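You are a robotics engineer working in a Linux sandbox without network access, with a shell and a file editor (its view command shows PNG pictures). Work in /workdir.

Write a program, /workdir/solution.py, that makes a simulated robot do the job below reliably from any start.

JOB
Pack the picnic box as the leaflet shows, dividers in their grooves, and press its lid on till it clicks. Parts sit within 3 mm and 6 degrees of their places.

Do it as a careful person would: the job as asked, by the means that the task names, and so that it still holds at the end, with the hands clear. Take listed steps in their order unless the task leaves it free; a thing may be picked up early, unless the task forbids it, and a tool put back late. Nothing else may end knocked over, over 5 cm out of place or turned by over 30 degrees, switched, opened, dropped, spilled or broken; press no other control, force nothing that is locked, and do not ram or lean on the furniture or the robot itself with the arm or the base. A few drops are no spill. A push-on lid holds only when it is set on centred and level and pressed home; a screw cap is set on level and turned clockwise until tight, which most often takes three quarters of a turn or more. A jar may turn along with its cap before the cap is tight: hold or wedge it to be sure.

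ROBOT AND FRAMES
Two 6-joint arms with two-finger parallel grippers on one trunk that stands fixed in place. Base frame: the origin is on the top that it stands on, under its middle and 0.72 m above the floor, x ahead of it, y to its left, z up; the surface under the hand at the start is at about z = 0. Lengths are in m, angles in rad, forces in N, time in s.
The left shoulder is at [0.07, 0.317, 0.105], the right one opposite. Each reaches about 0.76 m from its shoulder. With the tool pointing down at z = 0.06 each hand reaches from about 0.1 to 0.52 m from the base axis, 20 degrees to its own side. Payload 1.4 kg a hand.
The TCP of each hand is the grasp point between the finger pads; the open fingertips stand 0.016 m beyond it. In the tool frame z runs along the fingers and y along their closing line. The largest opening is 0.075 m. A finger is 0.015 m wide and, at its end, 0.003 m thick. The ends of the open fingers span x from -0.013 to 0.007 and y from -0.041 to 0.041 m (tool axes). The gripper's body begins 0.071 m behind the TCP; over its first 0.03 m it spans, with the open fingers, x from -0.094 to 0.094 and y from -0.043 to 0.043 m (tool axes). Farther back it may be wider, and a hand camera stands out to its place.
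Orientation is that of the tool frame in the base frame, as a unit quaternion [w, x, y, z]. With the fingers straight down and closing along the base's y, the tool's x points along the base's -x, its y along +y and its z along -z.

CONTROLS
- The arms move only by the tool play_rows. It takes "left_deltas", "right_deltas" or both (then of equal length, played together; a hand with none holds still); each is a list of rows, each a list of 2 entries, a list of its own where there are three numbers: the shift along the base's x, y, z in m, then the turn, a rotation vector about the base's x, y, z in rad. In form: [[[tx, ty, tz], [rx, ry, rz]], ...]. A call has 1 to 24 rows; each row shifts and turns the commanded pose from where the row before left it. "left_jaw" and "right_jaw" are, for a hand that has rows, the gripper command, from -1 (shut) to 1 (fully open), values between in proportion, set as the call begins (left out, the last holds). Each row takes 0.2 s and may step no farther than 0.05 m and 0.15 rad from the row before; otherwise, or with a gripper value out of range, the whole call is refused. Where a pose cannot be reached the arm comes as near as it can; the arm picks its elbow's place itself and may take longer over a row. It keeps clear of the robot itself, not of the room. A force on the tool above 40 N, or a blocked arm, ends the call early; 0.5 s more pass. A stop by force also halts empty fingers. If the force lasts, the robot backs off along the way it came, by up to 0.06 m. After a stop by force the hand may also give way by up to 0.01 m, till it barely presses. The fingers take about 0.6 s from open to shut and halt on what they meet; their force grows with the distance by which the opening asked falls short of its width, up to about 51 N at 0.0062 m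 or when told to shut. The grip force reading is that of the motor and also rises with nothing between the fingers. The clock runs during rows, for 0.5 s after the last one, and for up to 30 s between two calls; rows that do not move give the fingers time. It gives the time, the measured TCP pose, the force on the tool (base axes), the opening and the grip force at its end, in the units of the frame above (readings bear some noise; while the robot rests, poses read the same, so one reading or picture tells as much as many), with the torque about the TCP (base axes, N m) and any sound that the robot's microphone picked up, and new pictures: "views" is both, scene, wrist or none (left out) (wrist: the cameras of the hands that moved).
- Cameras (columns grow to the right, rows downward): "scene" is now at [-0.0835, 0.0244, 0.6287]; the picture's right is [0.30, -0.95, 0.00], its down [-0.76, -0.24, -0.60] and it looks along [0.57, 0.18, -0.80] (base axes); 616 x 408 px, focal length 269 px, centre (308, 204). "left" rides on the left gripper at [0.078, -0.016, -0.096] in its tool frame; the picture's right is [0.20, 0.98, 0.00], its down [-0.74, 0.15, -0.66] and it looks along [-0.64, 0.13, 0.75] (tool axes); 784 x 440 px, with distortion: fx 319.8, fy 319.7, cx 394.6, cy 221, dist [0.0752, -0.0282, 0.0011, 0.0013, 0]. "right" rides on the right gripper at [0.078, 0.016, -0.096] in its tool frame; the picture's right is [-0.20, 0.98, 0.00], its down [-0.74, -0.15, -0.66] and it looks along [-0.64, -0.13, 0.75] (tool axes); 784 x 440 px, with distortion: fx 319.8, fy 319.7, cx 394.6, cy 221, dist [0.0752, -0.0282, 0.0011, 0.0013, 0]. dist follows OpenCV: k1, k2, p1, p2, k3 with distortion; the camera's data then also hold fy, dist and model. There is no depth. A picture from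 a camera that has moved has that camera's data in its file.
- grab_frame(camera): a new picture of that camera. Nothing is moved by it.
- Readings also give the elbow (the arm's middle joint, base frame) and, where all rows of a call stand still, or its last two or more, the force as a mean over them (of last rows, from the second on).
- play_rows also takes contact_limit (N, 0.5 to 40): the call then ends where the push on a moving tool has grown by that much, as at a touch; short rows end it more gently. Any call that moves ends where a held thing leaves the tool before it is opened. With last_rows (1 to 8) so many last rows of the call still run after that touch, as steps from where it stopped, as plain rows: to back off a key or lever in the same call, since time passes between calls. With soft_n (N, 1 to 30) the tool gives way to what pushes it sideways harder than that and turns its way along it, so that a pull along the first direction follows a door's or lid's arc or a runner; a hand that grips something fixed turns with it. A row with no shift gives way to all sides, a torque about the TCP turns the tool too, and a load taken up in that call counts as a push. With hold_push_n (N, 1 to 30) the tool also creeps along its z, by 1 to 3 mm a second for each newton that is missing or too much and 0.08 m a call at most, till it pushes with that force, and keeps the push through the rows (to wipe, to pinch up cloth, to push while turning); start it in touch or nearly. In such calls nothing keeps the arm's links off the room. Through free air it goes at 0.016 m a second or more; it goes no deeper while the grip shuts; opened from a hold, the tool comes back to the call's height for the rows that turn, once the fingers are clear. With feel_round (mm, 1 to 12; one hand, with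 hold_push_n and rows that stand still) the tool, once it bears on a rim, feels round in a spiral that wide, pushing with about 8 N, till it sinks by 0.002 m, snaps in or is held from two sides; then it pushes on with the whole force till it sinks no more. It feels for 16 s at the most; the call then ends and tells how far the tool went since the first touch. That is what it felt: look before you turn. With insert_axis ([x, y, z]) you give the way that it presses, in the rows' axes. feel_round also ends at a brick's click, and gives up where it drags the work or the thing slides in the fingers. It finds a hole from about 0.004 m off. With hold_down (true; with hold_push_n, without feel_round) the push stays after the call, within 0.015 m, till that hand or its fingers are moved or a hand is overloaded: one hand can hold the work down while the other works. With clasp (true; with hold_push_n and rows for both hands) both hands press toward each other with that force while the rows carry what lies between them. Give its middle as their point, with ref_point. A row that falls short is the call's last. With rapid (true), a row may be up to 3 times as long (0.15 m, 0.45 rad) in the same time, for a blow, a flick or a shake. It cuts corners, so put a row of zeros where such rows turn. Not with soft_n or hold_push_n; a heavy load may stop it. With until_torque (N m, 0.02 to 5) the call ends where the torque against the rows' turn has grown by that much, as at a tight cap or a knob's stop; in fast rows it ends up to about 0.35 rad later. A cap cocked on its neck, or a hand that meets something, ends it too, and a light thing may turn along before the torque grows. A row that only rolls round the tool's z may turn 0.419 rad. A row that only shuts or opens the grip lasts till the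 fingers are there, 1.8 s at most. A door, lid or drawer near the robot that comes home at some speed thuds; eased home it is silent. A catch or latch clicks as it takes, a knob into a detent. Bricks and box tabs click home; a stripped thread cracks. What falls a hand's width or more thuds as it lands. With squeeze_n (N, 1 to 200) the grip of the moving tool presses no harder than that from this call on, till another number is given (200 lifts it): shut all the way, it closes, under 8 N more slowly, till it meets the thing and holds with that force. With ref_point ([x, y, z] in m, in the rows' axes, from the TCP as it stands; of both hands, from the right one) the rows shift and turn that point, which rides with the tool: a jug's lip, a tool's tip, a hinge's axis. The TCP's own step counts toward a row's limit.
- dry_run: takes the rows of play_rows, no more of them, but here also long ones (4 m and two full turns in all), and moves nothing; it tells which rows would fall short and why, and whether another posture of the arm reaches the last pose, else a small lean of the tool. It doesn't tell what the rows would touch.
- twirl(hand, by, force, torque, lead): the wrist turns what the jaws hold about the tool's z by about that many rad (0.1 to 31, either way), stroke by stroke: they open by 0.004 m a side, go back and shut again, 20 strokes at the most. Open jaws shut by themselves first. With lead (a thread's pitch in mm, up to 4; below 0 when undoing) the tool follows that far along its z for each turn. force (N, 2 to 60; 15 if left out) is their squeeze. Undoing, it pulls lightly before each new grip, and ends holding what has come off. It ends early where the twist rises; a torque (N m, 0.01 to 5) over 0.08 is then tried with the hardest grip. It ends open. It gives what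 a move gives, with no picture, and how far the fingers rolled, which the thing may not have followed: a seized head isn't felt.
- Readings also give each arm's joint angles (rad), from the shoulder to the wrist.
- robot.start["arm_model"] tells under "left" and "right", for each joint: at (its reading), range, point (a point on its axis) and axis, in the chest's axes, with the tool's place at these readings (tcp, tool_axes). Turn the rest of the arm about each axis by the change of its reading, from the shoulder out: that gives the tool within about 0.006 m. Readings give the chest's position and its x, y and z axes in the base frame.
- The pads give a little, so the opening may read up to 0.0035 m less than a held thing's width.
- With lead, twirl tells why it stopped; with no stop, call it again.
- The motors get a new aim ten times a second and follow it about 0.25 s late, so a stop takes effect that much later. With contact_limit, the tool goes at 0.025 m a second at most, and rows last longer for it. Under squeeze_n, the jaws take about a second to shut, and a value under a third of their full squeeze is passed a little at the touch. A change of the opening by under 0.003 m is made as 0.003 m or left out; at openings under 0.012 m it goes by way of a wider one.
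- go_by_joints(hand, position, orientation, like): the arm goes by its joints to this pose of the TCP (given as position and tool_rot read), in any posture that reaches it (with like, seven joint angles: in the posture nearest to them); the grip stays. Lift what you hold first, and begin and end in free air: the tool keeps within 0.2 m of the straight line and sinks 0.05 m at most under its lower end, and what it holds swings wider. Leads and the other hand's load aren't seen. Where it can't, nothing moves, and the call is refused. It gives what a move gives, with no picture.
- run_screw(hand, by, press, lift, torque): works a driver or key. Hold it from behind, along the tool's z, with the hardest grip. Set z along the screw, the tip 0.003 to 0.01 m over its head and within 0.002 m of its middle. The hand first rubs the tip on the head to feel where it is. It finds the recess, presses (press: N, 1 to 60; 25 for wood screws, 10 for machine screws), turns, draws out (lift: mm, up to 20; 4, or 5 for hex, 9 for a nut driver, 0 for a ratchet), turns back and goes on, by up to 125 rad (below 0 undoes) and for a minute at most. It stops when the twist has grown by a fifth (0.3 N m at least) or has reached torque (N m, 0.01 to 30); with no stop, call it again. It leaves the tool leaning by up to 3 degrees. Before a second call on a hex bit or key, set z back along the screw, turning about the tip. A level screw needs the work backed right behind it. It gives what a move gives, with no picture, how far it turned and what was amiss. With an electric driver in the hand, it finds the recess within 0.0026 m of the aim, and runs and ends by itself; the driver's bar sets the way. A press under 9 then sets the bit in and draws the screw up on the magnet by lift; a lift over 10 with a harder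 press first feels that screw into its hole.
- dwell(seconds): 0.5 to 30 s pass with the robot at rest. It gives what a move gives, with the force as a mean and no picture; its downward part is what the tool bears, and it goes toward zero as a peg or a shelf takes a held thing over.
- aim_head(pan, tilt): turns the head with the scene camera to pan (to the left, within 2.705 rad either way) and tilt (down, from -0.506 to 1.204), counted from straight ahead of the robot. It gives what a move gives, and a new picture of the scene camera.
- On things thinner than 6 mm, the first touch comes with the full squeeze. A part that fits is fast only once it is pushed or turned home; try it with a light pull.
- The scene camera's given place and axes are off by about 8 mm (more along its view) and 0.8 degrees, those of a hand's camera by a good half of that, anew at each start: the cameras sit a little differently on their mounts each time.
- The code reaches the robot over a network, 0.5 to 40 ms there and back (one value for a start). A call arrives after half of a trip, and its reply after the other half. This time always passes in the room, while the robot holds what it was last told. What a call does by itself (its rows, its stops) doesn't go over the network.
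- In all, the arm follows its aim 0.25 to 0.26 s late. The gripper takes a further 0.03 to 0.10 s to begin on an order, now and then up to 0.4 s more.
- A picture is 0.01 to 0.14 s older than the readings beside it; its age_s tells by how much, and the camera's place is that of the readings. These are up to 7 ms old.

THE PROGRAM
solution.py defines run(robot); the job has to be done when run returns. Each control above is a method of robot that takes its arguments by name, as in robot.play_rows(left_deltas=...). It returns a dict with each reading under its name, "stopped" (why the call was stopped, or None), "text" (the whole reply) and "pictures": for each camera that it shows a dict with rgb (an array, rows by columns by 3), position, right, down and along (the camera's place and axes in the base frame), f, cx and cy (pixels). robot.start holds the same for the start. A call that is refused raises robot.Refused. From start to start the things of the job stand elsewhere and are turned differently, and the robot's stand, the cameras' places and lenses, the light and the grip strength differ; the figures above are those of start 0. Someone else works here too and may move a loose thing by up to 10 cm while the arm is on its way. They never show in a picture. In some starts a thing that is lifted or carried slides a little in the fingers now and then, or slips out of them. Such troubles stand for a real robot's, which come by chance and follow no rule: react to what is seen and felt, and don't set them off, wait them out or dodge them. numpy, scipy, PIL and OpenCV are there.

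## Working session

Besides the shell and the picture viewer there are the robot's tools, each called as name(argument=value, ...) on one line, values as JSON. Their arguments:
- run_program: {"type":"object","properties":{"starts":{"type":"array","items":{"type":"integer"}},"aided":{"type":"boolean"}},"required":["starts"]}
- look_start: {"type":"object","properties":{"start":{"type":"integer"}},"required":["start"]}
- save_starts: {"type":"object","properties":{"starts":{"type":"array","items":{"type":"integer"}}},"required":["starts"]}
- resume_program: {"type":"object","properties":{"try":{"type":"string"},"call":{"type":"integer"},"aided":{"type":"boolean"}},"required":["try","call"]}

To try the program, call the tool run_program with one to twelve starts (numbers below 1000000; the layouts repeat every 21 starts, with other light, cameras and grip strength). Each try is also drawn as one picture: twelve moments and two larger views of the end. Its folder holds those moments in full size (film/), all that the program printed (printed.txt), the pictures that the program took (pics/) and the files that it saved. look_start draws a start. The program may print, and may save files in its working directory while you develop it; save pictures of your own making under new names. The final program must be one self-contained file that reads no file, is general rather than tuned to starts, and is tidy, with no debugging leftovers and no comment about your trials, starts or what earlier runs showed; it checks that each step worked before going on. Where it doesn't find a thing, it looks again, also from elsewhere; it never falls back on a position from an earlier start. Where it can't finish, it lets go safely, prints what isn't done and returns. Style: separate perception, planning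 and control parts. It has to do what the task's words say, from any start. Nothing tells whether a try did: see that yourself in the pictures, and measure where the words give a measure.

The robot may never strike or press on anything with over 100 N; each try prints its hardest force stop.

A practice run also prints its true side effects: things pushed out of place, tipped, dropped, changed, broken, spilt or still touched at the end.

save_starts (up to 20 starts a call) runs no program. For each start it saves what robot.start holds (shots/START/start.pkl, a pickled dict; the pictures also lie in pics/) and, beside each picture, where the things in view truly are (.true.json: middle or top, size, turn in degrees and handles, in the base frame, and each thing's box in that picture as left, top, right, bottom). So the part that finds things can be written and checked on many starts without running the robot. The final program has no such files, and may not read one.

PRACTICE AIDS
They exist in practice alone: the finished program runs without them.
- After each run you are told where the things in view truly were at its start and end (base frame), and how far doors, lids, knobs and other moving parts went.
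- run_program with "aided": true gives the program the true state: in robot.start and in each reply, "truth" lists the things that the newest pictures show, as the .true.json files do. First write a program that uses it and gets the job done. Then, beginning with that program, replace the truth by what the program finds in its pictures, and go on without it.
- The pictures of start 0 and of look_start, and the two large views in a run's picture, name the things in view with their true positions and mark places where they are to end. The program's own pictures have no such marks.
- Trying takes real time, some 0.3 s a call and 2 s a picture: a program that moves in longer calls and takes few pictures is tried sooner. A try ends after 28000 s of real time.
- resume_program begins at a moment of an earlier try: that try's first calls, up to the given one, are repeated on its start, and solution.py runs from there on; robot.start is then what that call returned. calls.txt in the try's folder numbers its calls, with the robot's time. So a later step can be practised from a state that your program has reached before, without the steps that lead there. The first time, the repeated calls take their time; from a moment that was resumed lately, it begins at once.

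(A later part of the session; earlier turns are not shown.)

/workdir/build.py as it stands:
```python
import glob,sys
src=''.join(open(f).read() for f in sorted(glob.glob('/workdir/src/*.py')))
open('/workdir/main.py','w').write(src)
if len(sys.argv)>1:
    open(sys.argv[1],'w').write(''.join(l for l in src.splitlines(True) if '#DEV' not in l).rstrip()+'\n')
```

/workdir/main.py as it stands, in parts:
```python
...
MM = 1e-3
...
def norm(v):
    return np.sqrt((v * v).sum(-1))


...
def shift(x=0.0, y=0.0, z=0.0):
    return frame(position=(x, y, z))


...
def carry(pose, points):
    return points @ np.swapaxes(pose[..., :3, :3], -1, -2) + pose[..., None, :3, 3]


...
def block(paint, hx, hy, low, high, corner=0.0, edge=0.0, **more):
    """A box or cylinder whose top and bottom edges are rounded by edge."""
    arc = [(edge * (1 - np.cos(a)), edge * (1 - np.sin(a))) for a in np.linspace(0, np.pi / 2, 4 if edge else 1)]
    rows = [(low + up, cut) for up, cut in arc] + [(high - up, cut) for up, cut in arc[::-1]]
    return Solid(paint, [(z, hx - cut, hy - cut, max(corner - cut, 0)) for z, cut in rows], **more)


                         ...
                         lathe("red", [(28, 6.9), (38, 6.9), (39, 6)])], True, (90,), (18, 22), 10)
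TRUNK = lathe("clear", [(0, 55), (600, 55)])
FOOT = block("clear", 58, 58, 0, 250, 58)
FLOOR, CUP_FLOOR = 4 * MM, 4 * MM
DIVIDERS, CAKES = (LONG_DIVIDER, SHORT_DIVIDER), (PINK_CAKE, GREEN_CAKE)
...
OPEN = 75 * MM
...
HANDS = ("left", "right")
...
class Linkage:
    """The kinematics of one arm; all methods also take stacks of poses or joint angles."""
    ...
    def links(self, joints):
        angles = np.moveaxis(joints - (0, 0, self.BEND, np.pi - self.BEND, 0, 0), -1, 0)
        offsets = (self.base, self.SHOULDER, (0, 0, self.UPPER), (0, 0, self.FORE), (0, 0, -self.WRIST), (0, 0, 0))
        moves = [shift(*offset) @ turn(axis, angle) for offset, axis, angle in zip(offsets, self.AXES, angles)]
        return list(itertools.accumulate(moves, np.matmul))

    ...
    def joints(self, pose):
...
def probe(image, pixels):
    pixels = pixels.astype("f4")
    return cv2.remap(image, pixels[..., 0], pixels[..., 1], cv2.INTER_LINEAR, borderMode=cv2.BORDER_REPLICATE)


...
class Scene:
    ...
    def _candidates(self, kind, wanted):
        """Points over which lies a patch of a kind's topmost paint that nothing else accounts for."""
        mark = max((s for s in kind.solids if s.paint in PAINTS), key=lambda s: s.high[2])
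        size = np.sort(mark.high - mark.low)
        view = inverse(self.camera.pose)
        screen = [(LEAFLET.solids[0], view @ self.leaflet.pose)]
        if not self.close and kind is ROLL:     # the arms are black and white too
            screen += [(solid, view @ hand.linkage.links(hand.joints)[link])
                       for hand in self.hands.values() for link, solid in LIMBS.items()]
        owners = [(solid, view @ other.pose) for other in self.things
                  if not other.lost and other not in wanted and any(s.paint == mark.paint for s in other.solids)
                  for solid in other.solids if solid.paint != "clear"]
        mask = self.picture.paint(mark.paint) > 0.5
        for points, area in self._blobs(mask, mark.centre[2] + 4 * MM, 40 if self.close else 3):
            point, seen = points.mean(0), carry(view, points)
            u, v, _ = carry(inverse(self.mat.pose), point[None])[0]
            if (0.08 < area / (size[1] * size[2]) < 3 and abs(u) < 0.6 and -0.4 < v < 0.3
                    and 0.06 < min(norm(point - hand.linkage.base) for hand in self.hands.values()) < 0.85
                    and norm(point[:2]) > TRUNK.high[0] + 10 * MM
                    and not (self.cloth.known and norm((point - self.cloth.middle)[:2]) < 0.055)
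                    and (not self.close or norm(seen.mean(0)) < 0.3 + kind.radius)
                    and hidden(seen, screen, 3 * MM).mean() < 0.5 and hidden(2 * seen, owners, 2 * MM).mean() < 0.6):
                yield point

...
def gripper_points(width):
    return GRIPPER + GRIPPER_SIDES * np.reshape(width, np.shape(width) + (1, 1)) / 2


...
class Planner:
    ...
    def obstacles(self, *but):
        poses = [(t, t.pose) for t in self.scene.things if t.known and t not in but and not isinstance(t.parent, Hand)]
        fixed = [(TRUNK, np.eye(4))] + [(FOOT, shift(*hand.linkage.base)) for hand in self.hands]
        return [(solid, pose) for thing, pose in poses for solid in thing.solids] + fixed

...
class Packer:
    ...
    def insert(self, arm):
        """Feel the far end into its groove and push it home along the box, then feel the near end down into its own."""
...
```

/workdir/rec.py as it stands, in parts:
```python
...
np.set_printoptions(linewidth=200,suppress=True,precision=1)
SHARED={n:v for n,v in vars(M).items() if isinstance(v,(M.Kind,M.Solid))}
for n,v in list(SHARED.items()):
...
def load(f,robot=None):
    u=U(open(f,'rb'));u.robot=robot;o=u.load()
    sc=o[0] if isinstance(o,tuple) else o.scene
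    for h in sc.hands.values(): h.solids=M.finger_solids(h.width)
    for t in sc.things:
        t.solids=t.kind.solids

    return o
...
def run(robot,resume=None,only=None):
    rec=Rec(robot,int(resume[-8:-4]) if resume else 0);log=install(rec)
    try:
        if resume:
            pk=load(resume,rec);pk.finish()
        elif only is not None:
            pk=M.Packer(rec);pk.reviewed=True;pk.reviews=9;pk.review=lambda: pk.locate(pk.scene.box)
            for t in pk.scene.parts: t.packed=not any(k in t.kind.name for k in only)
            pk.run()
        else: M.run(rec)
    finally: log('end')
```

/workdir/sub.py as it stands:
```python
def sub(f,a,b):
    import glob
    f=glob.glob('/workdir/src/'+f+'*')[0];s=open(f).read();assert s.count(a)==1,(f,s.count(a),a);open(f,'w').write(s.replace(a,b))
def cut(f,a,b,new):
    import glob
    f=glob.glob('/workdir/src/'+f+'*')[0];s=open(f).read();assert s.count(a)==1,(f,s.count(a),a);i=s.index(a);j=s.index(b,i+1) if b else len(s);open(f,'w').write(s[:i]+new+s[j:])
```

run_program(starts=[12,5,4,13], aided=true)

```text
start 12: the program ran to its end; ended at 55 s after 1423 calls; force stops 0; side effects: none; picture: runs/017_start12/film.png
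truly, at the start (base frame, m): seaweed rice roll middle [0.644, 0.653, 0.021], turned -58.0 degrees; long divider middle [0.297, 0.021, 0.026], turned -135.0 degrees; short divider middle [0.269, 0.049, 0.026], turned -135.0 degrees; sauce bottle middle [0.354, 0.004, 0.026], turned 154.0 degrees; seaweed rice roll middle [0.501, 0.726, 0.015], turned 125.0 degrees; seaweed rice roll middle [0.499, 0.567, 0.021], turned 49.0 degrees; seaweed rice roll middle [0.448, 0.449, 0.021], turned -116.0 degrees; fluted cup middle [0.346, 0.565, 0.011], turned -143.0 degrees; rice cake middle [0.136, 0.204, 0.022], turned -133.0 degrees; fluted cup middle [0.235, 0.321, 0.015], turned -43.0 degrees; rice cake middle [0.256, 0.45, 0.016], turned -76.0 degrees; omelette slice middle [0.247, 0.156, 0.021], turned -135.0 degrees; omelette slice middle [0.23, 0.101, 0.021], turned 144.0 degrees; snap lid middle [0.712, 0.465, 0.031], turned 131.0 degrees; flags drawer middle [0.437, -0.414, 0.042], slid to 0.0 (shut 0.0, open 0.22); candles drawer middle [0.437, -0.414, -0.098], slid to 0.0 (shut 0.0, open 0.22)
truly, at the end (base frame, m): seaweed rice roll middle [0.644, 0.653, 0.021], turned -58.0 degrees; long divider middle [0.297, 0.021, 0.026], turned -135.0 degrees; short divider middle [0.269, 0.049, 0.026], turned -135.0 degrees; sauce bottle middle [0.354, 0.004, 0.026], turned 154.0 degrees; seaweed rice roll middle [0.501, 0.726, 0.015], turned 125.0 degrees; seaweed rice roll middle [0.499, 0.567, 0.021], turned 49.0 degrees; seaweed rice roll middle [0.448, 0.449, 0.021], turned -116.0 degrees; fluted cup middle [0.346, 0.565, 0.011], turned -143.0 degrees; rice cake middle [0.136, 0.204, 0.022], turned -133.0 degrees; fluted cup middle [0.235, 0.321, 0.015],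 turned -43.0 degrees; rice cake middle [0.256, 0.45, 0.016], turned -76.0 degrees; omelette slice middle [0.247, 0.156, 0.021], turned -135.0 degrees; omelette slice middle [0.23, 0.101, 0.021], turned 144.0 degrees; snap lid middle [0.712, 0.465, 0.031], turned 131.0 degrees; flags drawer middle [0.437, -0.414, 0.042], slid to 0.0 (shut 0.0, open 0.22); picnic box middle [0.395, 0.239, 0.019], turned -135.0 degrees
truly, parts that move: flags drawer slides from 0 (shut) to 220 (open) mm: 0 at the start, 0 to 0 on the way, 0 at the end; candles drawer slides from 0 (shut) to 220 (open) mm: 0 at the start, 0 to 0 on the way, 0 at the end

start 5: the program crashed; ended at 0 s after 0 calls; force stops 0; side effects: none; picture: runs/017_start5/film.png
truly, at the start (base frame, m): seaweed rice roll middle [0.221, 0.355, 0.021], turned 28.0 degrees; long divider middle [0.445, -0.325, 0.026], turned -90.0 degrees; short divider middle [0.405, -0.325, 0.026], turned -90.0 degrees; sauce bottle middle [0.498, -0.394, 0.026], turned -116.0 degrees; seaweed rice roll middle [0.184, 0.224, 0.018], turned 80.0 degrees; seaweed rice roll middle [0.255, 0.21, 0.021], turned -90.0 degrees; seaweed rice roll middle [0.141, 0.006, 0.015], turned -156.0 degrees; fluted cup middle [0.092, 0.073, 0.011], turned 175.0 degrees; rice cake middle [0.214, -0.232, 0.022], turned -10.0 degrees; fluted cup middle [0.105, -0.114, 0.011], turned -135.0 degrees; rice cake middle [0.219, -0.304, 0.022], turned -40.0 degrees; omelette slice middle [0.331, -0.309, 0.021], turned 21.0 degrees; omelette slice middle [0.315, -0.445, 0.018], turned 162.0 degrees; snap lid middle [0.385, 0.24, 0.031], turned -90.0 degrees; picnic box middle [0.36, -0.102, 0.019], turned -90.0 degrees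; picnic lunch kit board middle [0.35, -0.03, 0.009], turned -90.0 degrees
truly, at the end (base frame, m): seaweed rice roll middle [0.221, 0.355, 0.021], turned 28.0 degrees; long divider middle [0.445, -0.325, 0.026], turned -90.0 degrees; short divider middle [0.405, -0.325, 0.026], turned -90.0 degrees; sauce bottle middle [0.498, -0.394, 0.026], turned -116.0 degrees; seaweed rice roll middle [0.184, 0.224, 0.018], turned 80.0 degrees; seaweed rice roll middle [0.255, 0.21, 0.021], turned -90.0 degrees; seaweed rice roll middle [0.141, 0.006, 0.015], turned -156.0 degrees; fluted cup middle [0.092, 0.073, 0.011], turned 175.0 degrees; rice cake middle [0.214, -0.232, 0.022], turned -10.0 degrees; fluted cup middle [0.105, -0.114, 0.011], turned -135.0 degrees; rice cake middle [0.219, -0.304, 0.022], turned -40.0 degrees; omelette slice middle [0.331, -0.309, 0.021], turned 21.0 degrees; omelette slice middle [0.315, -0.445, 0.018], turned 162.0 degrees; snap lid middle [0.385, 0.24, 0.031], turned -90.0 degrees; picnic box middle [0.36, -0.102, 0.019], turned -90.0 degrees; picnic lunch kit board middle [0.35, -0.03, 0.009], turned -90.0 degrees
Traceback (most recent call last):
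  File "solution.py", line 6, in run
    rec.run(robot,only=['divider','bottle'])
    ~~~~~~~^^^^^^^^^^^^^^^^^^^^^^^^^^^^^^^^^
  File "/workdir/rec.py", line 74, in run
    pk.run()
    ~~~~~~^^
  File "/workdir/main.py", line 1683, in run
    self.finish()
    ~~~~~~~~~~~^^
  File "/workdir/main.py", line 1687, in finish
    checkpoint(self, thing)  #DEV
    ~~~~~~~~~~^^^^^^^^^^^^^
  File "/workdir/rec.py", line 58, in checkpoint
    log('=== ',thing.kind.name);save(pk,f'snap/cp{rec.n:04d}.pkl')
                                ~~~~^^^^^^^^^^^^^^^^^^^^^^^^^^^^^^
  File "/workdir/rec.py", line 20, in save
    with open(f,'wb') as h: P(h,4).dump(o)
                            ~~~~~~~~~~~^^^
AttributeError: Can't get local object 'run.<locals>.<lambda>'

start 4: the program crashed; ended at 0 s after 0 calls; force stops 0; side effects: none; picture: runs/017_start4/film.png
truly, at the start (base frame, m): seaweed rice roll middle [0.471, 0.632, 0.015], turned 173.0 degrees; long divider middle [0.297, 0.021, 0.026], turned -135.0 degrees; short divider middle [0.269, 0.049, 0.026], turned -135.0 degrees; sauce bottle middle [0.145, -0.015, 0.01], turned 130.0 degrees; seaweed rice roll middle [0.612, 0.682, 0.021], turned 57.0 degrees; seaweed rice roll middle [0.541, 0.534, 0.021], turned -135.0 degrees; seaweed rice roll middle [0.266, 0.481, 0.015], turned -107.0 degrees; fluted cup middle [0.358, 0.423, 0.017], turned -167.0 degrees; rice cake middle [0.165, 0.349, 0.016], turned 100.0 degrees; fluted cup middle [0.243, 0.391, 0.011], turned 67.0 degrees; rice cake middle [0.103, 0.161, 0.022], turned 174.0 degrees; omelette slice middle [0.26, 0.168, 0.021], turned -27.0 degrees; omelette slice middle [0.328, -0.032, 0.02], turned -142.0 degrees; snap lid middle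 [0.704, 0.487, 0.031], turned 144.0 degrees; flags drawer middle [0.437, -0.414, 0.042], slid to 0.0 (shut 0.0, open 0.22); candles drawer middle [0.437, -0.414, -0.098], slid to 0.0 (shut 0.0, open 0.22)
truly, at the end (base frame, m): seaweed rice roll middle [0.471, 0.632, 0.015], turned 173.0 degrees; long divider middle [0.297, 0.021, 0.026], turned -135.0 degrees; short divider middle [0.269, 0.049, 0.026], turned -135.0 degrees; sauce bottle middle [0.145, -0.015, 0.01], turned 130.0 degrees; seaweed rice roll middle [0.612, 0.682, 0.021], turned 57.0 degrees; seaweed rice roll middle [0.541, 0.534, 0.021], turned -135.0 degrees; seaweed rice roll middle [0.266, 0.481, 0.015], turned -107.0 degrees; fluted cup middle [0.358, 0.423, 0.017], turned -167.0 degrees; rice cake middle [0.165, 0.349, 0.016], turned 100.0 degrees; fluted cup middle [0.243, 0.391, 0.011], turned 67.0 degrees; rice cake middle [0.103, 0.161, 0.022], turned 174.0 degrees; omelette slice middle [0.26, 0.168, 0.021], turned -27.0 degrees; omelette slice middle [0.328, -0.032, 0.02], turned -142.0 degrees; snap lid middle [0.704, 0.487, 0.031], turned 144.0 degrees; flags drawer middle [0.437, -0.414, 0.042], slid to 0.0 (shut 0.0, open 0.22); candles drawer middle [0.437, -0.414, -0.098], slid to 0.0 (shut 0.0, open 0.22)
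truly, parts that move: flags drawer slides from 0 (shut) to 220 (open) mm: 0 at the start, 0 to 0 on the way, 0 at the end; candles drawer slides from 0 (shut) to 220 (open) mm: 0 at the start, 0 to 0 on the way, 0 at the end
Traceback (most recent call last):
  File "solution.py", line 6, in run
    rec.run(robot,only=['divider','bottle'])
    ~~~~~~~^^^^^^^^^^^^^^^^^^^^^^^^^^^^^^^^^
  File "/workdir/rec.py", line 74, in run
    pk.run()
    ~~~~~~^^
  File "/workdir/main.py", line 1683, in run
    self.finish()
    ~~~~~~~~~~~^^
  File "/workdir/main.py", line 1687, in finish
    checkpoint(self, thing)  #DEV
    ~~~~~~~~~~^^^^^^^^^^^^^
  File "/workdir/rec.py", line 58, in checkpoint
    log('=== ',thing.kind.name);save(pk,f'snap/cp{rec.n:04d}.pkl')
                                ~~~~^^^^^^^^^^^^^^^^^^^^^^^^^^^^^^
  File "/workdir/rec.py", line 20, in save
    with open(f,'wb') as h: P(h,4).dump(o)
                            ~~~~~~~~~~~^^^
AttributeError: Can't get local object 'run.<locals>.<lambda>'

start 13: the program crashed; ended at 0 s after 0 calls; force stops 0; side effects: none; picture: runs/017_start13/film.png
truly, at the start (base frame, m): seaweed rice roll middle [0.442, 0.68, 0.015], turned -31.0 degrees; long divider middle [0.297, 0.021, 0.026], turned -135.0 degrees; short divider middle [0.269, 0.049, 0.026], turned -135.0 degrees; sauce bottle middle [0.165, 0.014, 0.026], turned 89.0 degrees; seaweed rice roll middle [0.495, 0.637, 0.015], turned 53.0 degrees; seaweed rice roll middle [0.541, 0.534, 0.021], turned -135.0 degrees; seaweed rice roll middle [0.337, 0.477, 0.015], turned -111.0 degrees; fluted cup middle [0.447, 0.536, 0.015], turned 133.0 degrees; rice cake middle [0.252, 0.296, 0.022], turned 130.0 degrees; fluted cup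 middle [0.225, 0.436, 0.011], turned 5.0 degrees; rice cake middle [0.128, 0.247, 0.014], turned 43.0 degrees; omelette slice middle [0.114, 0.027, 0.018], turned 140.0 degrees; omelette slice middle [0.343, -0.033, 0.018], turned 180.0 degrees; snap lid middle [0.654, 0.463, 0.031], turned -135.0 degrees; flags drawer middle [0.437, -0.414, 0.042], slid to 0.0 (shut 0.0, open 0.22); cupcake middle [0.532, -0.409, 0.192]
truly, at the end (base frame, m): seaweed rice roll middle [0.442, 0.68, 0.015], turned -31.0 degrees; long divider middle [0.297, 0.021, 0.026], turned -135.0 degrees; short divider middle [0.269, 0.049, 0.026], turned -135.0 degrees; sauce bottle middle [0.165, 0.014, 0.026], turned 89.0 degrees; seaweed rice roll middle [0.495, 0.637, 0.015], turned 53.0 degrees; seaweed rice roll middle [0.541, 0.534, 0.021], turned -135.0 degrees; seaweed rice roll middle [0.337, 0.477, 0.015], turned -111.0 degrees; fluted cup middle [0.447, 0.536, 0.015], turned 133.0 degrees; rice cake middle [0.252, 0.296, 0.022], turned 130.0 degrees; fluted cup middle [0.225, 0.436, 0.011], turned 5.0 degrees; rice cake middle [0.128, 0.247, 0.014], turned 43.0 degrees; omelette slice middle [0.114, 0.027, 0.018], turned 140.0 degrees; omelette slice middle [0.343, -0.033, 0.018], turned 180.0 degrees; snap lid middle [0.654, 0.463, 0.031], turned -135.0 degrees; flags drawer middle [0.437, -0.414, 0.042], slid to 0.0 (shut 0.0, open 0.22); cupcake middle [0.532, -0.409, 0.192]
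truly, parts that move: flags drawer slides from 0 (shut) to 220 (open) mm: 0 at the start, 0 to 0 on the way, 0 at the end
Traceback (most recent call last):
  File "solution.py", line 6, in run
    rec.run(robot,only=['divider','bottle'])
    ~~~~~~~^^^^^^^^^^^^^^^^^^^^^^^^^^^^^^^^^
  File "/workdir/rec.py", line 74, in run
    pk.run()
    ~~~~~~^^
  File "/workdir/main.py", line 1683, in run
    self.finish()
    ~~~~~~~~~~~^^
  File "/workdir/main.py", line 1687, in finish
    checkpoint(self, thing)  #DEV
    ~~~~~~~~~~^^^^^^^^^^^^^
  File "/workdir/rec.py", line 58, in checkpoint
    log('=== ',thing.kind.name);save(pk,f'snap/cp{rec.n:04d}.pkl')
                                ~~~~^^^^^^^^^^^^^^^^^^^^^^^^^^^^^^
  File "/workdir/rec.py", line 20, in save
    with open(f,'wb') as h: P(h,4).dump(o)
                            ~~~~~~~~~~~^^^
AttributeError: Can't get local object 'run.<locals>.<lambda>'
```

```bash
cd /workdir; sed -i 's/;pk.review=lambda: pk.locate(pk.scene.box)/;M.Packer.review=lambda s: s.locate(s.scene.box)/' rec.py; cat > a.py <<'E'
from main import *
import pickle,re,collections
np.set_printoptions(precision=3,suppress=True,linewidth=200)
D=pickle.load(open('runs/017_start12/probe.pkl','rb'));st=pickle.load(open('shots/12/start.pkl','rb'));L={h:Linkage(st['arm_model'][h]) for h in HANDS}
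C=collections.Counter();R=[]
for nm,way,txt in D:
    m=re.search(r'short: row ([\d, ]+) \(row (\d+): (.*?);',txt)
    why=m[3] if m else 'ok';first=int(m[2]) if m else 0
    P=way[-1];near='foot' if P[1,3]>.14 else 'trunk'
    C[nm,near,why[:34],first>=len(way)-2 if m else '']+=1
    G=carry(P,gripper_points(OPEN));lk=L[nm].links(L[nm].joints(P))
    R.append((nm,near,why,first,P,G,lk,txt))
for k,v in sorted(C.items(),key=str): print(k,v)
def seg(a,b,n=8): return np.linspace(a,b,n)
for nm,near,c in (('left','foot',(.06,.3)),('right','foot',(.06,.3)),('left','trunk',(0,0)),('right','trunk',(0,0))):
    X=[(norm(G[:,:2]-c).min(),why=='ok') for n,nr,why,f,P,G,lk,t in R if (n,nr)==(nm,near) and 'joint' not in why]
    X=np.array(X);print(nm,near,[(round(a,3),int(((X[:,0]>=a)&(X[:,0]<a+.01)&(X[:,1]>0)).sum()),int(((X[:,0]>=a)&(X[:,0]<a+.01)).sum())) for a in np.arange(.02,.16,.01).tolist()])
E
python3 a.py
```

```text
('left', 'foot', "the arm would meet the robot's bod", False) 99
('left', 'foot', "the arm would meet the robot's bod", True) 54
('left', 'foot', 'ok', '') 231
('left', 'trunk', "the arm would meet the robot's bod", False) 17
('left', 'trunk', "the arm would meet the robot's bod", True) 108
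('left', 'trunk', 'ok', '') 255
('right', 'foot', "the arm would meet the robot's bod", True) 37
('right', 'foot', 'ok', '') 82
('right', 'foot', 'the arm would meet the other arm', True) 29
('right', 'trunk', "the arm would meet the robot's bod", False) 19
('right', 'trunk', "the arm would meet the robot's bod", True) 141
('right', 'trunk', 'ok', '') 347
('right', 'trunk', 'the arm would meet the other arm', True) 1
left foot [(0.02, 2, 29), (0.03, 8, 21), (0.04, 8, 26), (0.05, 12, 29), (0.06, 17, 25), (0.07, 28, 34), (0.08, 29, 30), (0.09, 17, 17), (0.1, 14, 14), (0.11, 11, 11), (0.12, 10, 10), (0.13, 15, 15), (0.14, 14, 14), (0.15, 14, 14), (0.16, 11, 11)]
right foot [(0.02, 0, 10), (0.03, 0, 7), (0.04, 3, 16), (0.05, 6, 18), (0.06, 9, 15), (0.07, 12, 15), (0.08, 14, 18), (0.09, 15, 15), (0.1, 11, 11), (0.11, 6, 7), (0.12, 1, 1), (0.13, 4, 4), (0.14, 0, 0), (0.15, 1, 1), (0.16, 0, 0)]
left trunk [(0.02, 17, 32), (0.03, 28, 45), (0.04, 29, 35), (0.05, 38, 42), (0.06, 34, 40), (0.07, 23, 24), (0.08, 22, 26), (0.09, 11, 16), (0.1, 14, 16), (0.11, 7, 8), (0.12, 3, 4), (0.13, 0, 0), (0.14, 3, 3), (0.15, 3, 3), (0.16, 2, 3)]
right trunk [(0.02, 32, 50), (0.03, 35, 56), (0.04, 49, 56), (0.05, 45, 50), (0.06, 40, 45), (0.07, 40, 45), (0.08, 36, 43), (0.09, 22, 24), (0.1, 11, 13), (0.11, 1, 3), (0.12, 1, 1), (0.13, 1, 1), (0.14, 1, 2), (0.15, 0, 0), (0.16, 0, 0)]
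```

```bash
cd /workdir; cat >> a.py <<'E'
print('----')
from scipy.optimize import differential_evolution as de
def body(nm,P):
    lk=L[nm].links(L[nm].joints(P));p=[l[:3,3] for l in lk]
    return carry(P,gripper_points(OPEN)),np.vstack([seg(p[2],p[3]),seg(p[3],p[4],3),seg(p[4],carry(P,np.array([[-.045,0,-.08]]))[0],4)]),seg(p[1],p[2])
for key,c in (('trunk',(0,0)),('foot',(.06,.3))):
    S=[r for r in R if r[1]==key and 'other' not in r[2]];ok=np.array([r[2]=='ok' for r in S]);B=[body(r[0],r[4]) for r in S]
    G=np.array([b[0] for b in B]);A=np.array([b[1] for b in B])
    def pred(x):
        r1,r2,h2,ra,h1,cx=x;cc=np.array(c)+(cx,0)
        def d(p):
            rad=norm(p[...,:2]-cc);return np.minimum(np.maximum(rad-r1,p[...,2]-h1),np.maximum(rad-r2,p[...,2]-h2)).min(1)
        return np.minimum(d(G),d(A)-ra)
    f=lambda x:((pred(x)>0)!=ok).mean()+.02*np.mean(np.clip(-pred(x)*(2*ok-1),0,.02))/.02
    r=de(f,[(0,.12),(0,.12),(0,.2),(0,.1),(.1,.7),(-.04,.04)],seed=1,maxiter=40,popsize=12);p=pred(r.x);print(key,r.x,r.fun,'false ok',((p>0)&~ok).sum(),'false bad',((p<0)&ok).sum(),len(ok))
    for i in np.flatnonzero((p>.005)&~ok)[:12]: print('   ',S[i][0],S[i][3],'%.3f'%p[i],S[i][4][:3,3],L[S[i][0]].joints(S[i][4]))
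E
python3 a.py | sed -n '/----/,$p'
```

```text
----
trunk [ 0.025  0.066  0.042  0.046  0.134 -0.017] 0.10507174409275515 false ok 79 false bad 13 887
    right 9 0.034 [ 0.098 -0.117  0.03 ] [ 1.37  -0.334  2.471  0.764  0.053  0.212]
    right 7 0.038 [ 0.089 -0.106  0.028] [ 1.331 -0.6    2.672  0.558  0.198  0.337]
    right 9 0.011 [0.15  0.017 0.029] [ 1.341  0.175  2.013  0.721 -0.294 -0.885]
    right 9 0.005 [ 0.107 -0.048  0.031] [ 1.462  0.253  1.945  1.034 -0.032  0.333]
    right 8 0.030 [ 0.08  -0.145  0.03 ] [ 1.477 -0.309  2.455  0.905  0.015  0.169]
    right 8 0.013 [ 0.044 -0.097  0.028] [ 1.676 -0.561  2.654  0.525 -0.065 -0.111]
    right 7 0.050 [ 0.128 -0.092  0.027] [ 1.128 -0.665  2.777  0.338  0.238  0.277]
    right 9 0.025 [ 0.101 -0.081  0.028] [ 1.405 -0.592  2.72   0.361 -0.036 -0.048]
    right 9 0.009 [ 0.067 -0.059  0.097] [ 1.876 -0.303  2.26   0.957 -0.728 -1.236]
    right 9 0.007 [ 0.069 -0.126  0.031] [ 1.589  0.038  2.221  1.051 -0.03   0.175]
    right 8 0.028 [ 0.1   -0.065  0.024] [ 1.086 -0.694  2.968 -0.036  0.565  0.4  ]
    right 7 0.015 [ 0.05  -0.093  0.1  ] [ 2.098 -0.116  2.154  1.258 -0.355  1.148]
foot [ 0.09   0.096  0.12   0.05   0.138 -0.036] 0.07419117661340244 false ok 16 false bad 21 503
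    right 9 0.012 [0.126 0.227 0.03 ] [ 1.219  0.898  1.104  0.985  0.524 -1.872]
    right 8 0.016 [0.075 0.141 0.025] [ 1.748  0.352  2.056  0.031 -0.748 -0.676]
    right 9 0.011 [0.154 0.194 0.025] [ 1.503  0.483  1.845  0.007 -0.475 -0.414]
    right 8 0.007 [0.119 0.185 0.025] [ 1.497  0.381  2.057 -0.232 -0.176 -0.128]
    right 8 0.006 [0.099 0.202 0.026] [1.404 0.487 1.795 0.091 0.362 0.351]
    left 9 0.009 [0.266 0.28  0.029] [-0.09  -0.467  2.588  0.564 -0.013 -0.027]
    left 9 0.007 [0.152 0.36  0.03 ] [ 0.594  0.023  2.342  1.159 -0.004  0.011]
    left 9 0.011 [0.128 0.338 0.1  ] [ 0.402 -0.611  2.344  1.403 -0.001 -0.19 ]
    left 9 0.011 [0.124 0.373 0.03 ] [ 0.579  0.128  2.343  1.206  0.107 -0.179]
    left 9 0.014 [0.1   0.388 0.1  ] [ 1.038 -0.547  2.315  1.356 -0.004 -0.256]
```

```bash
cd /workdir; sed -i '/^for key,c in/,$d' a.py; cat >> a.py <<'E'
S=[r for r in R if 'other' not in r[2]];ok=np.array([r[2]=='ok' for r in S]);B=[body(r[0],r[4]) for r in S]
G=np.array([b[0] for b in B]);A=np.array([b[1] for b in B]);own=np.array([L[r[0]].base[:2] for r in S])[:,None]
def rz(p,c): return norm(p[...,:2]-c),p[...,2]
pre={k:(rz(G,c),rz(A,c)) for k,c in (('t',0),('o',own),('x',own*(1,-1)))}
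def pred(x):
    out=[]
    for k,(r1,h1,r2,h2) in (('t',(x[0],x[1],x[2],x[3])),('o',(x[4],x[5],x[6],x[7])),('x',(x[4],x[5],x[6],x[7]))):
        d=lambda q:np.minimum(np.maximum(q[0]-r1,q[1]-h1),np.maximum(q[0]-r2,q[1]-h2)).min(1)
        out.append(np.minimum(d(pre[k][0]),d(pre[k][1])-x[8]))
    return np.min(out,0)
f=lambda x:((pred(x)>0)!=ok).mean()+.1*np.mean(np.clip(-pred(x)*(2*ok-1),0,.02))/.02
r=de(f,[(0,.08),(.2,.7),(0.03,.12),(0,.2),(0,.1),(.05,.3),(.03,.12),(0,.15),(0,.08)],seed=1,maxiter=50,popsize=8);p=pred(r.x);print(r.x,r.fun,'false ok',((p>0)&~ok).sum(),'false bad',((p<0)&ok).sum(),len(ok))
for i in np.flatnonzero((p>.012)&~ok)[:25]: print('   ',S[i][0],S[i][3],'%.3f'%p[i],S[i][4][:3,3],L[S[i][0]].joints(S[i][4]))
E
time python3 a.py | sed -n '/----/,$p'
```

```text
----
[0.011 0.551 0.053 0.05  0.061 0.134 0.088 0.026 0.   ] 0.08922950866341502 false ok 58 false bad 62 1390
    right 9 0.015 [ 0.101 -0.081  0.028] [ 1.405 -0.592  2.72   0.361 -0.036 -0.048]
    right 9 0.014 [ 0.067 -0.059  0.097] [ 1.876 -0.303  2.26   0.957 -0.728 -1.236]
    right 9 0.016 [ 0.069 -0.126  0.031] [ 1.589  0.038  2.221  1.051 -0.03   0.175]
    right 7 0.027 [ 0.05  -0.093  0.1  ] [ 2.098 -0.116  2.154  1.258 -0.355  1.148]
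    right 8 0.014 [ 0.106 -0.046  0.026] [ 1.434 -0.555  2.829  0.012 -0.084 -0.073]
    right 9 0.014 [ 0.09  -0.087  0.03 ] [ 1.827 -0.337  2.565  0.824 -0.256  1.915]
    right 8 0.013 [0.112 0.184 0.027] [1.451 0.424 1.859 0.096 0.05  0.053]
    right 9 0.026 [ 0.073 -0.137  0.029] [ 1.404 -0.357  2.481  1.059  0.341  1.694]
    right 9 0.020 [ 0.102 -0.115  0.024] [ 2.012 -0.46   2.761  0.673 -1.007 -1.374]
    right 8 0.016 [ 0.062 -0.064  0.024] [ 1.164 -0.62   2.925  0.029  0.717  0.562]
    left 9 0.026 [0.061 0.111 0.031] [-1.129 -0.41   2.594  0.906 -0.231  1.795]
    left 9 0.019 [0.092 0.094 0.03 ] [-1.816 -0.37   2.581  0.841  0.246 -1.926]
    left 9 0.021 [0.1   0.388 0.1  ] [ 1.038 -0.547  2.315  1.356 -0.004 -0.256]
real	2m3.916s
user	2m4.175s
sys	0m0.068s
```

```bash
cd /workdir; cat > e.py <<'E'
from sub import *
cut('b','TRUNK = lathe','FLOOR, CUP','''TRUNK = [block("clear", 55, 55, 0, 50, 55), block("clear", 28, 28, 0, 600, 28)]
FOOT = [block("clear", 64, 64, 0, 150, 64), block("clear", 45, 105, 0, 15)]
''')
sub('d','TRUNK.high[0] + 10 * MM','65 * MM')
sub('e','fixed = [(TRUNK, np.eye(4))] + [(FOOT, shift(*hand.linkage.base)) for hand in self.hands]','''fixed = [(solid, np.eye(4)) for solid in TRUNK]
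        fixed += [(solid, shift(*hand.linkage.base)) for solid in FOOT for hand in self.hands]''')
E
python3 e.py; python3 build.py; sed -i 's/^SHARED={n:v for n,v in vars(M).items() if isinstance(v,(M.Kind,M.Solid))}/SHARED={n:v for n,v in vars(M).items() if isinstance(v,(M.Kind,M.Solid))}/' rec.py
cat > solution.py <<'E'
import sys; sys.path.insert(0,'/workdir')
import rec
def run(robot): rec.run(robot,only=['divider','bottle'])
E
cat > smoke.py <<'E'
"""runs solution.py against a kinematic mock until the first pictures stop making sense; catches plain errors"""
import sys,os,pickle,numpy as np,runpy,tempfile
from main import *
class Done(BaseException): pass
class R:
    class Refused(Exception): pass
    def __init__(s): s.start=pickle.load(open('/workdir/shots/5/start.pkl','rb'));s.r=dict(s.start);s.n=0
    def play_rows(s,**k):
        s.n+=1
        if s.n>3: raise Done
        return dict(s.r,stopped=None,text='')
    def dry_run(s,**k): return dict(stopped=None,text='')
    def grab_frame(s,camera): return dict(pictures=s.start['pictures'])
    def aim_head(s,**k): return dict(s.r)
os.chdir(tempfile.mkdtemp())
try: runpy.run_path('/workdir/solution.py')['run'](R())
except Done: print('smoke ok')
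E
python3 smoke.py; timeout 500 python3 t_plan.py 2>&1 | cut -c1-250
```

```text
smoke ok
0 5s  LD:l0/0.3 SD:l0/0.2 R:l-40/2.2 R:l-40/3.3 R:l-30/2.8 R:l0/1.2 BC:l-10/0.2 RC:l0/0.1 PC:l0/1.2 GC:l0/1.2 O:l-20/0.8 O:r44/4.5>l15/0.5 B:l-10/0.3 L:l-63/6.6>l-20/1.0
1 4s  LD:l0/0.3 SD:l0/0.2 R:l-40/2.4 R:l-40/3.7 R:l0/1.2 R:l0/1.2 BC:l-10/0.2 RC:l0/0.1 PC:l0/1.2 GC:? O:l-20/0.8 O:l-10/0.5 B:l-10/0.4 L:l-47/4.7>l-20/1.0
2 7s  LD:l0/0.3 SD:l0/0.2 R:l-30/1.2 R:l-40/3.5 R:l-20/2.0 R:l0/1.3 BC:l-10/0.2 RC:l0/0.1 PC:l36/3.7>l15/1.2 GC:l0/1.2 O:l-20/0.8 O:l-10/0.5 B:l-10/0.3 L:l-47/4.7>l-20/1.0
3 8s  LD:l0/0.3 SD:l0/0.2 R:l-54/4.8>l-10/0.4 R:l-40/3.3 R:l0/1.2 R:l0/1.2 BC:l-10/0.2 RC:l0/0.1 PC:l0/1.2 GC:l0/1.2 O:l15/0.9 O:l70/7.9>l-54/3.5>l-10/0.5 B:l-10/0.4 L:l-47/5.0>l-20/1.0
4 5s  LD:l0/0.3 SD:l0/0.2 R:l-30/1.1 R:l-54/5.1>l0/1.3 R:l-30/2.7 R:l0/1.2 BC:l-10/0.2 RC:l0/0.1 PC:l15/1.4 GC:l0/1.2 O:l15/0.8 O:l15/0.7 B:l44/4.0>l-10/0.3 L:l-63/6.9>l-20/1.0
5 4s  LD:r-10/0.4 SD:r0/0.2 R:l-20/0.8 R:r-30/2.8 R:r-30/2.8 R:r0/1.2 BC:r-10/0.2 RC:r0/0.1 PC:r15/1.3 GC:r0/1.2 O:r-20/0.8 O:r-10/0.5 B:r-10/0.5 L:l0/2.4>r-20/1.0
6 4s  LD:l0/0.3 SD:l0/0.2 R:l-30/1.5 R:l-53/5.4>l0/1.3 R:l-30/2.7 R:l0/1.3 BC:l-10/0.2 RC:l0/0.1 PC:l15/1.2 GC:l15/1.2 O:l15/0.7 O:l0/0.6 B:l-10/0.3 L:l-47/4.7>l-20/1.0
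7 4s  LD:l0/0.3 SD:l0/0.2 R:l-30/1.3 R:l-47/4.7>l0/1.3 R:l-20/2.0 R:l0/1.7 BC:l-10/0.2 RC:l0/0.1 PC:l15/1.2 GC:l0/1.3 O:l-20/0.8 O:l-10/0.7 B:l-10/0.3 L:l-63/6.6>l-20/1.0
8 6s  LD:l0/0.3 SD:l0/0.2 R:l-54/4.6>l-10/0.4 R:l-54/5.1>l0/1.3 R:l-20/2.0 R:l0/1.3 BC:l-10/0.2 RC:l0/0.1 PC:l15/1.2 GC:? O:l15/1.0 O:l-10/0.6 B:l-10/0.3 L:l-59/6.0>l-20/1.0
9 8s  LD:l0/0.3 SD:l0/0.2 R:l-47/3.8>l-10/0.4 R:l-30/3.1 R:l0/1.2 R:l-20/1.8 BC:l-10/0.2 RC:l0/0.1 PC:r-54/4.3>l15/1.2 GC:l0/1.2 O:l15/0.5 O:l-10/0.8 B:l-57/5.1>l-10/0.3 L:l-59/6.0>l-20/1.0
10 5s  LD:r-10/0.4 SD:r0/0.2 R:l-20/0.8 R:l0/2.5>r0/1.4 R:r-30/2.7 R:r-20/1.8 BC:r-10/0.2 RC:r0/0.1 PC:r15/1.3 GC:r15/1.2 O:r15/0.6 O:r15/0.5 B:r-10/0.3 L:l0/2.4>r-20/1.0
11 7s  LD:l0/0.3 SD:l0/0.2 R:l-54/4.6>l-10/0.4 R:l-40/3.4 R:l-30/2.8 R:l0/1.2 BC:l-10/0.2 RC:l0/0.1 PC:l36/3.7>l15/1.2 GC:l0/1.2 O:l15/0.5 O:l-10/0.5 B:l-10/0.3 L:l-59/5.8>l-20/1.0
12 5s  LD:l0/0.3 SD:l0/0.2 R:l-54/5.0>l-10/0.4 R:l-40/3.5 R:l-20/2.0 R:l0/1.3 BC:l-10/0.2 RC:l0/0.1 PC:l0/1.4 GC:l15/1.2 O:l15/0.6 O:l-10/0.5 B:l-10/0.4 L:l-59/6.4>l-20/1.0
13 5s  LD:l0/0.3 SD:l0/0.2 R:l-30/1.2 R:l-30/2.8 R:l-30/2.7 R:l0/1.2 BC:l-10/0.4 RC:l0/0.1 PC:l15/1.2 GC:l-53/6.6>l15/1.2 O:l-20/0.8 O:l-20/0.6 B:l-10/0.3 L:l-47/4.7>l-20/1.0
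14 5s  LD:l0/0.3 SD:l0/0.2 R:l-54/4.4>l-10/0.4 R:l-30/2.7 R:l0/1.3 R:? BC:l-10/0.2 RC:l0/0.1 PC:l0/1.3 GC:l0/1.2 O:l-10/1.2 O:l-10/0.5 B:l-10/0.3 L:l-47/4.7>l-20/1.0
15 7s  LD:l0/0.3 SD:l0/0.2 R:NONE R:l-30/2.9 R:l-30/2.7 R:l0/1.3 BC:l-10/0.2 RC:l0/0.5 PC:l15/1.2 GC:l36/3.8>l15/1.2 O:l15/0.6 O:l-10/0.5 B:l-10/0.4 L:l-47/4.7>l-20/1.0
16 5s  LD:l0/0.3 SD:l0/0.2 R:l-30/1.2 R:l-54/5.7>l0/1.3 R:l-30/2.7 R:l0/1.4 BC:l-10/0.2 RC:l0/0.1 PC:l15/1.2 GC:l0/1.2 O:r-54/3.7>l15/0.7 O:l-10/0.5 B:l-10/0.3 L:l-54/5.9>l-20/1.0
17 3s  LD:r-10/0.4 SD:r0/0.2 R:l-20/0.8 R:r-30/2.8 R:r-20/1.8 R:? BC:r-10/0.2 RC:r0/0.1 PC:r15/1.6 GC:r15/1.2 O:r15/0.5 O:r-10/0.5 B:r-10/0.3 L:l0/2.4>r-20/1.0
18 5s  LD:l0/0.3 SD:l0/0.2 R:l-57/7.6>l-10/0.4 R:l-30/3.0 R:l-30/2.8 R:l0/1.3 BC:l-10/0.2 RC:l0/0.1 PC:l0/1.3 GC:l0/1.2 O:l-20/0.8 O:l-10/0.5 B:l-10/0.3 L:l-47/4.7>l-20/1.0
19 5s  LD:l0/0.3 SD:l0/0.2 R:l-57/5.8>l-10/0.4 R:l-20/2.4 R:l-30/2.7 R:l0/1.2 BC:l-10/0.2 RC:l36/2.7>l0/0.1 PC:l15/1.2 GC:l15/1.4 O:l-20/0.8 O:l-10/0.5 B:l-10/0.3 L:l-63/9.5>l-20/1.1
20 3s  LD:l0/0.3 SD:l0/0.2 R:NONE R:l-30/2.8 R:l-20/2.1 R:l0/1.2 BC:l-10/0.2 RC:l0/0.1 PC:l0/1.3 GC:l0/1.2 O:l15/0.5 O:l-10/0.6 B:l-10/0.3 L:l-47/4.7>l-20/1.0
```

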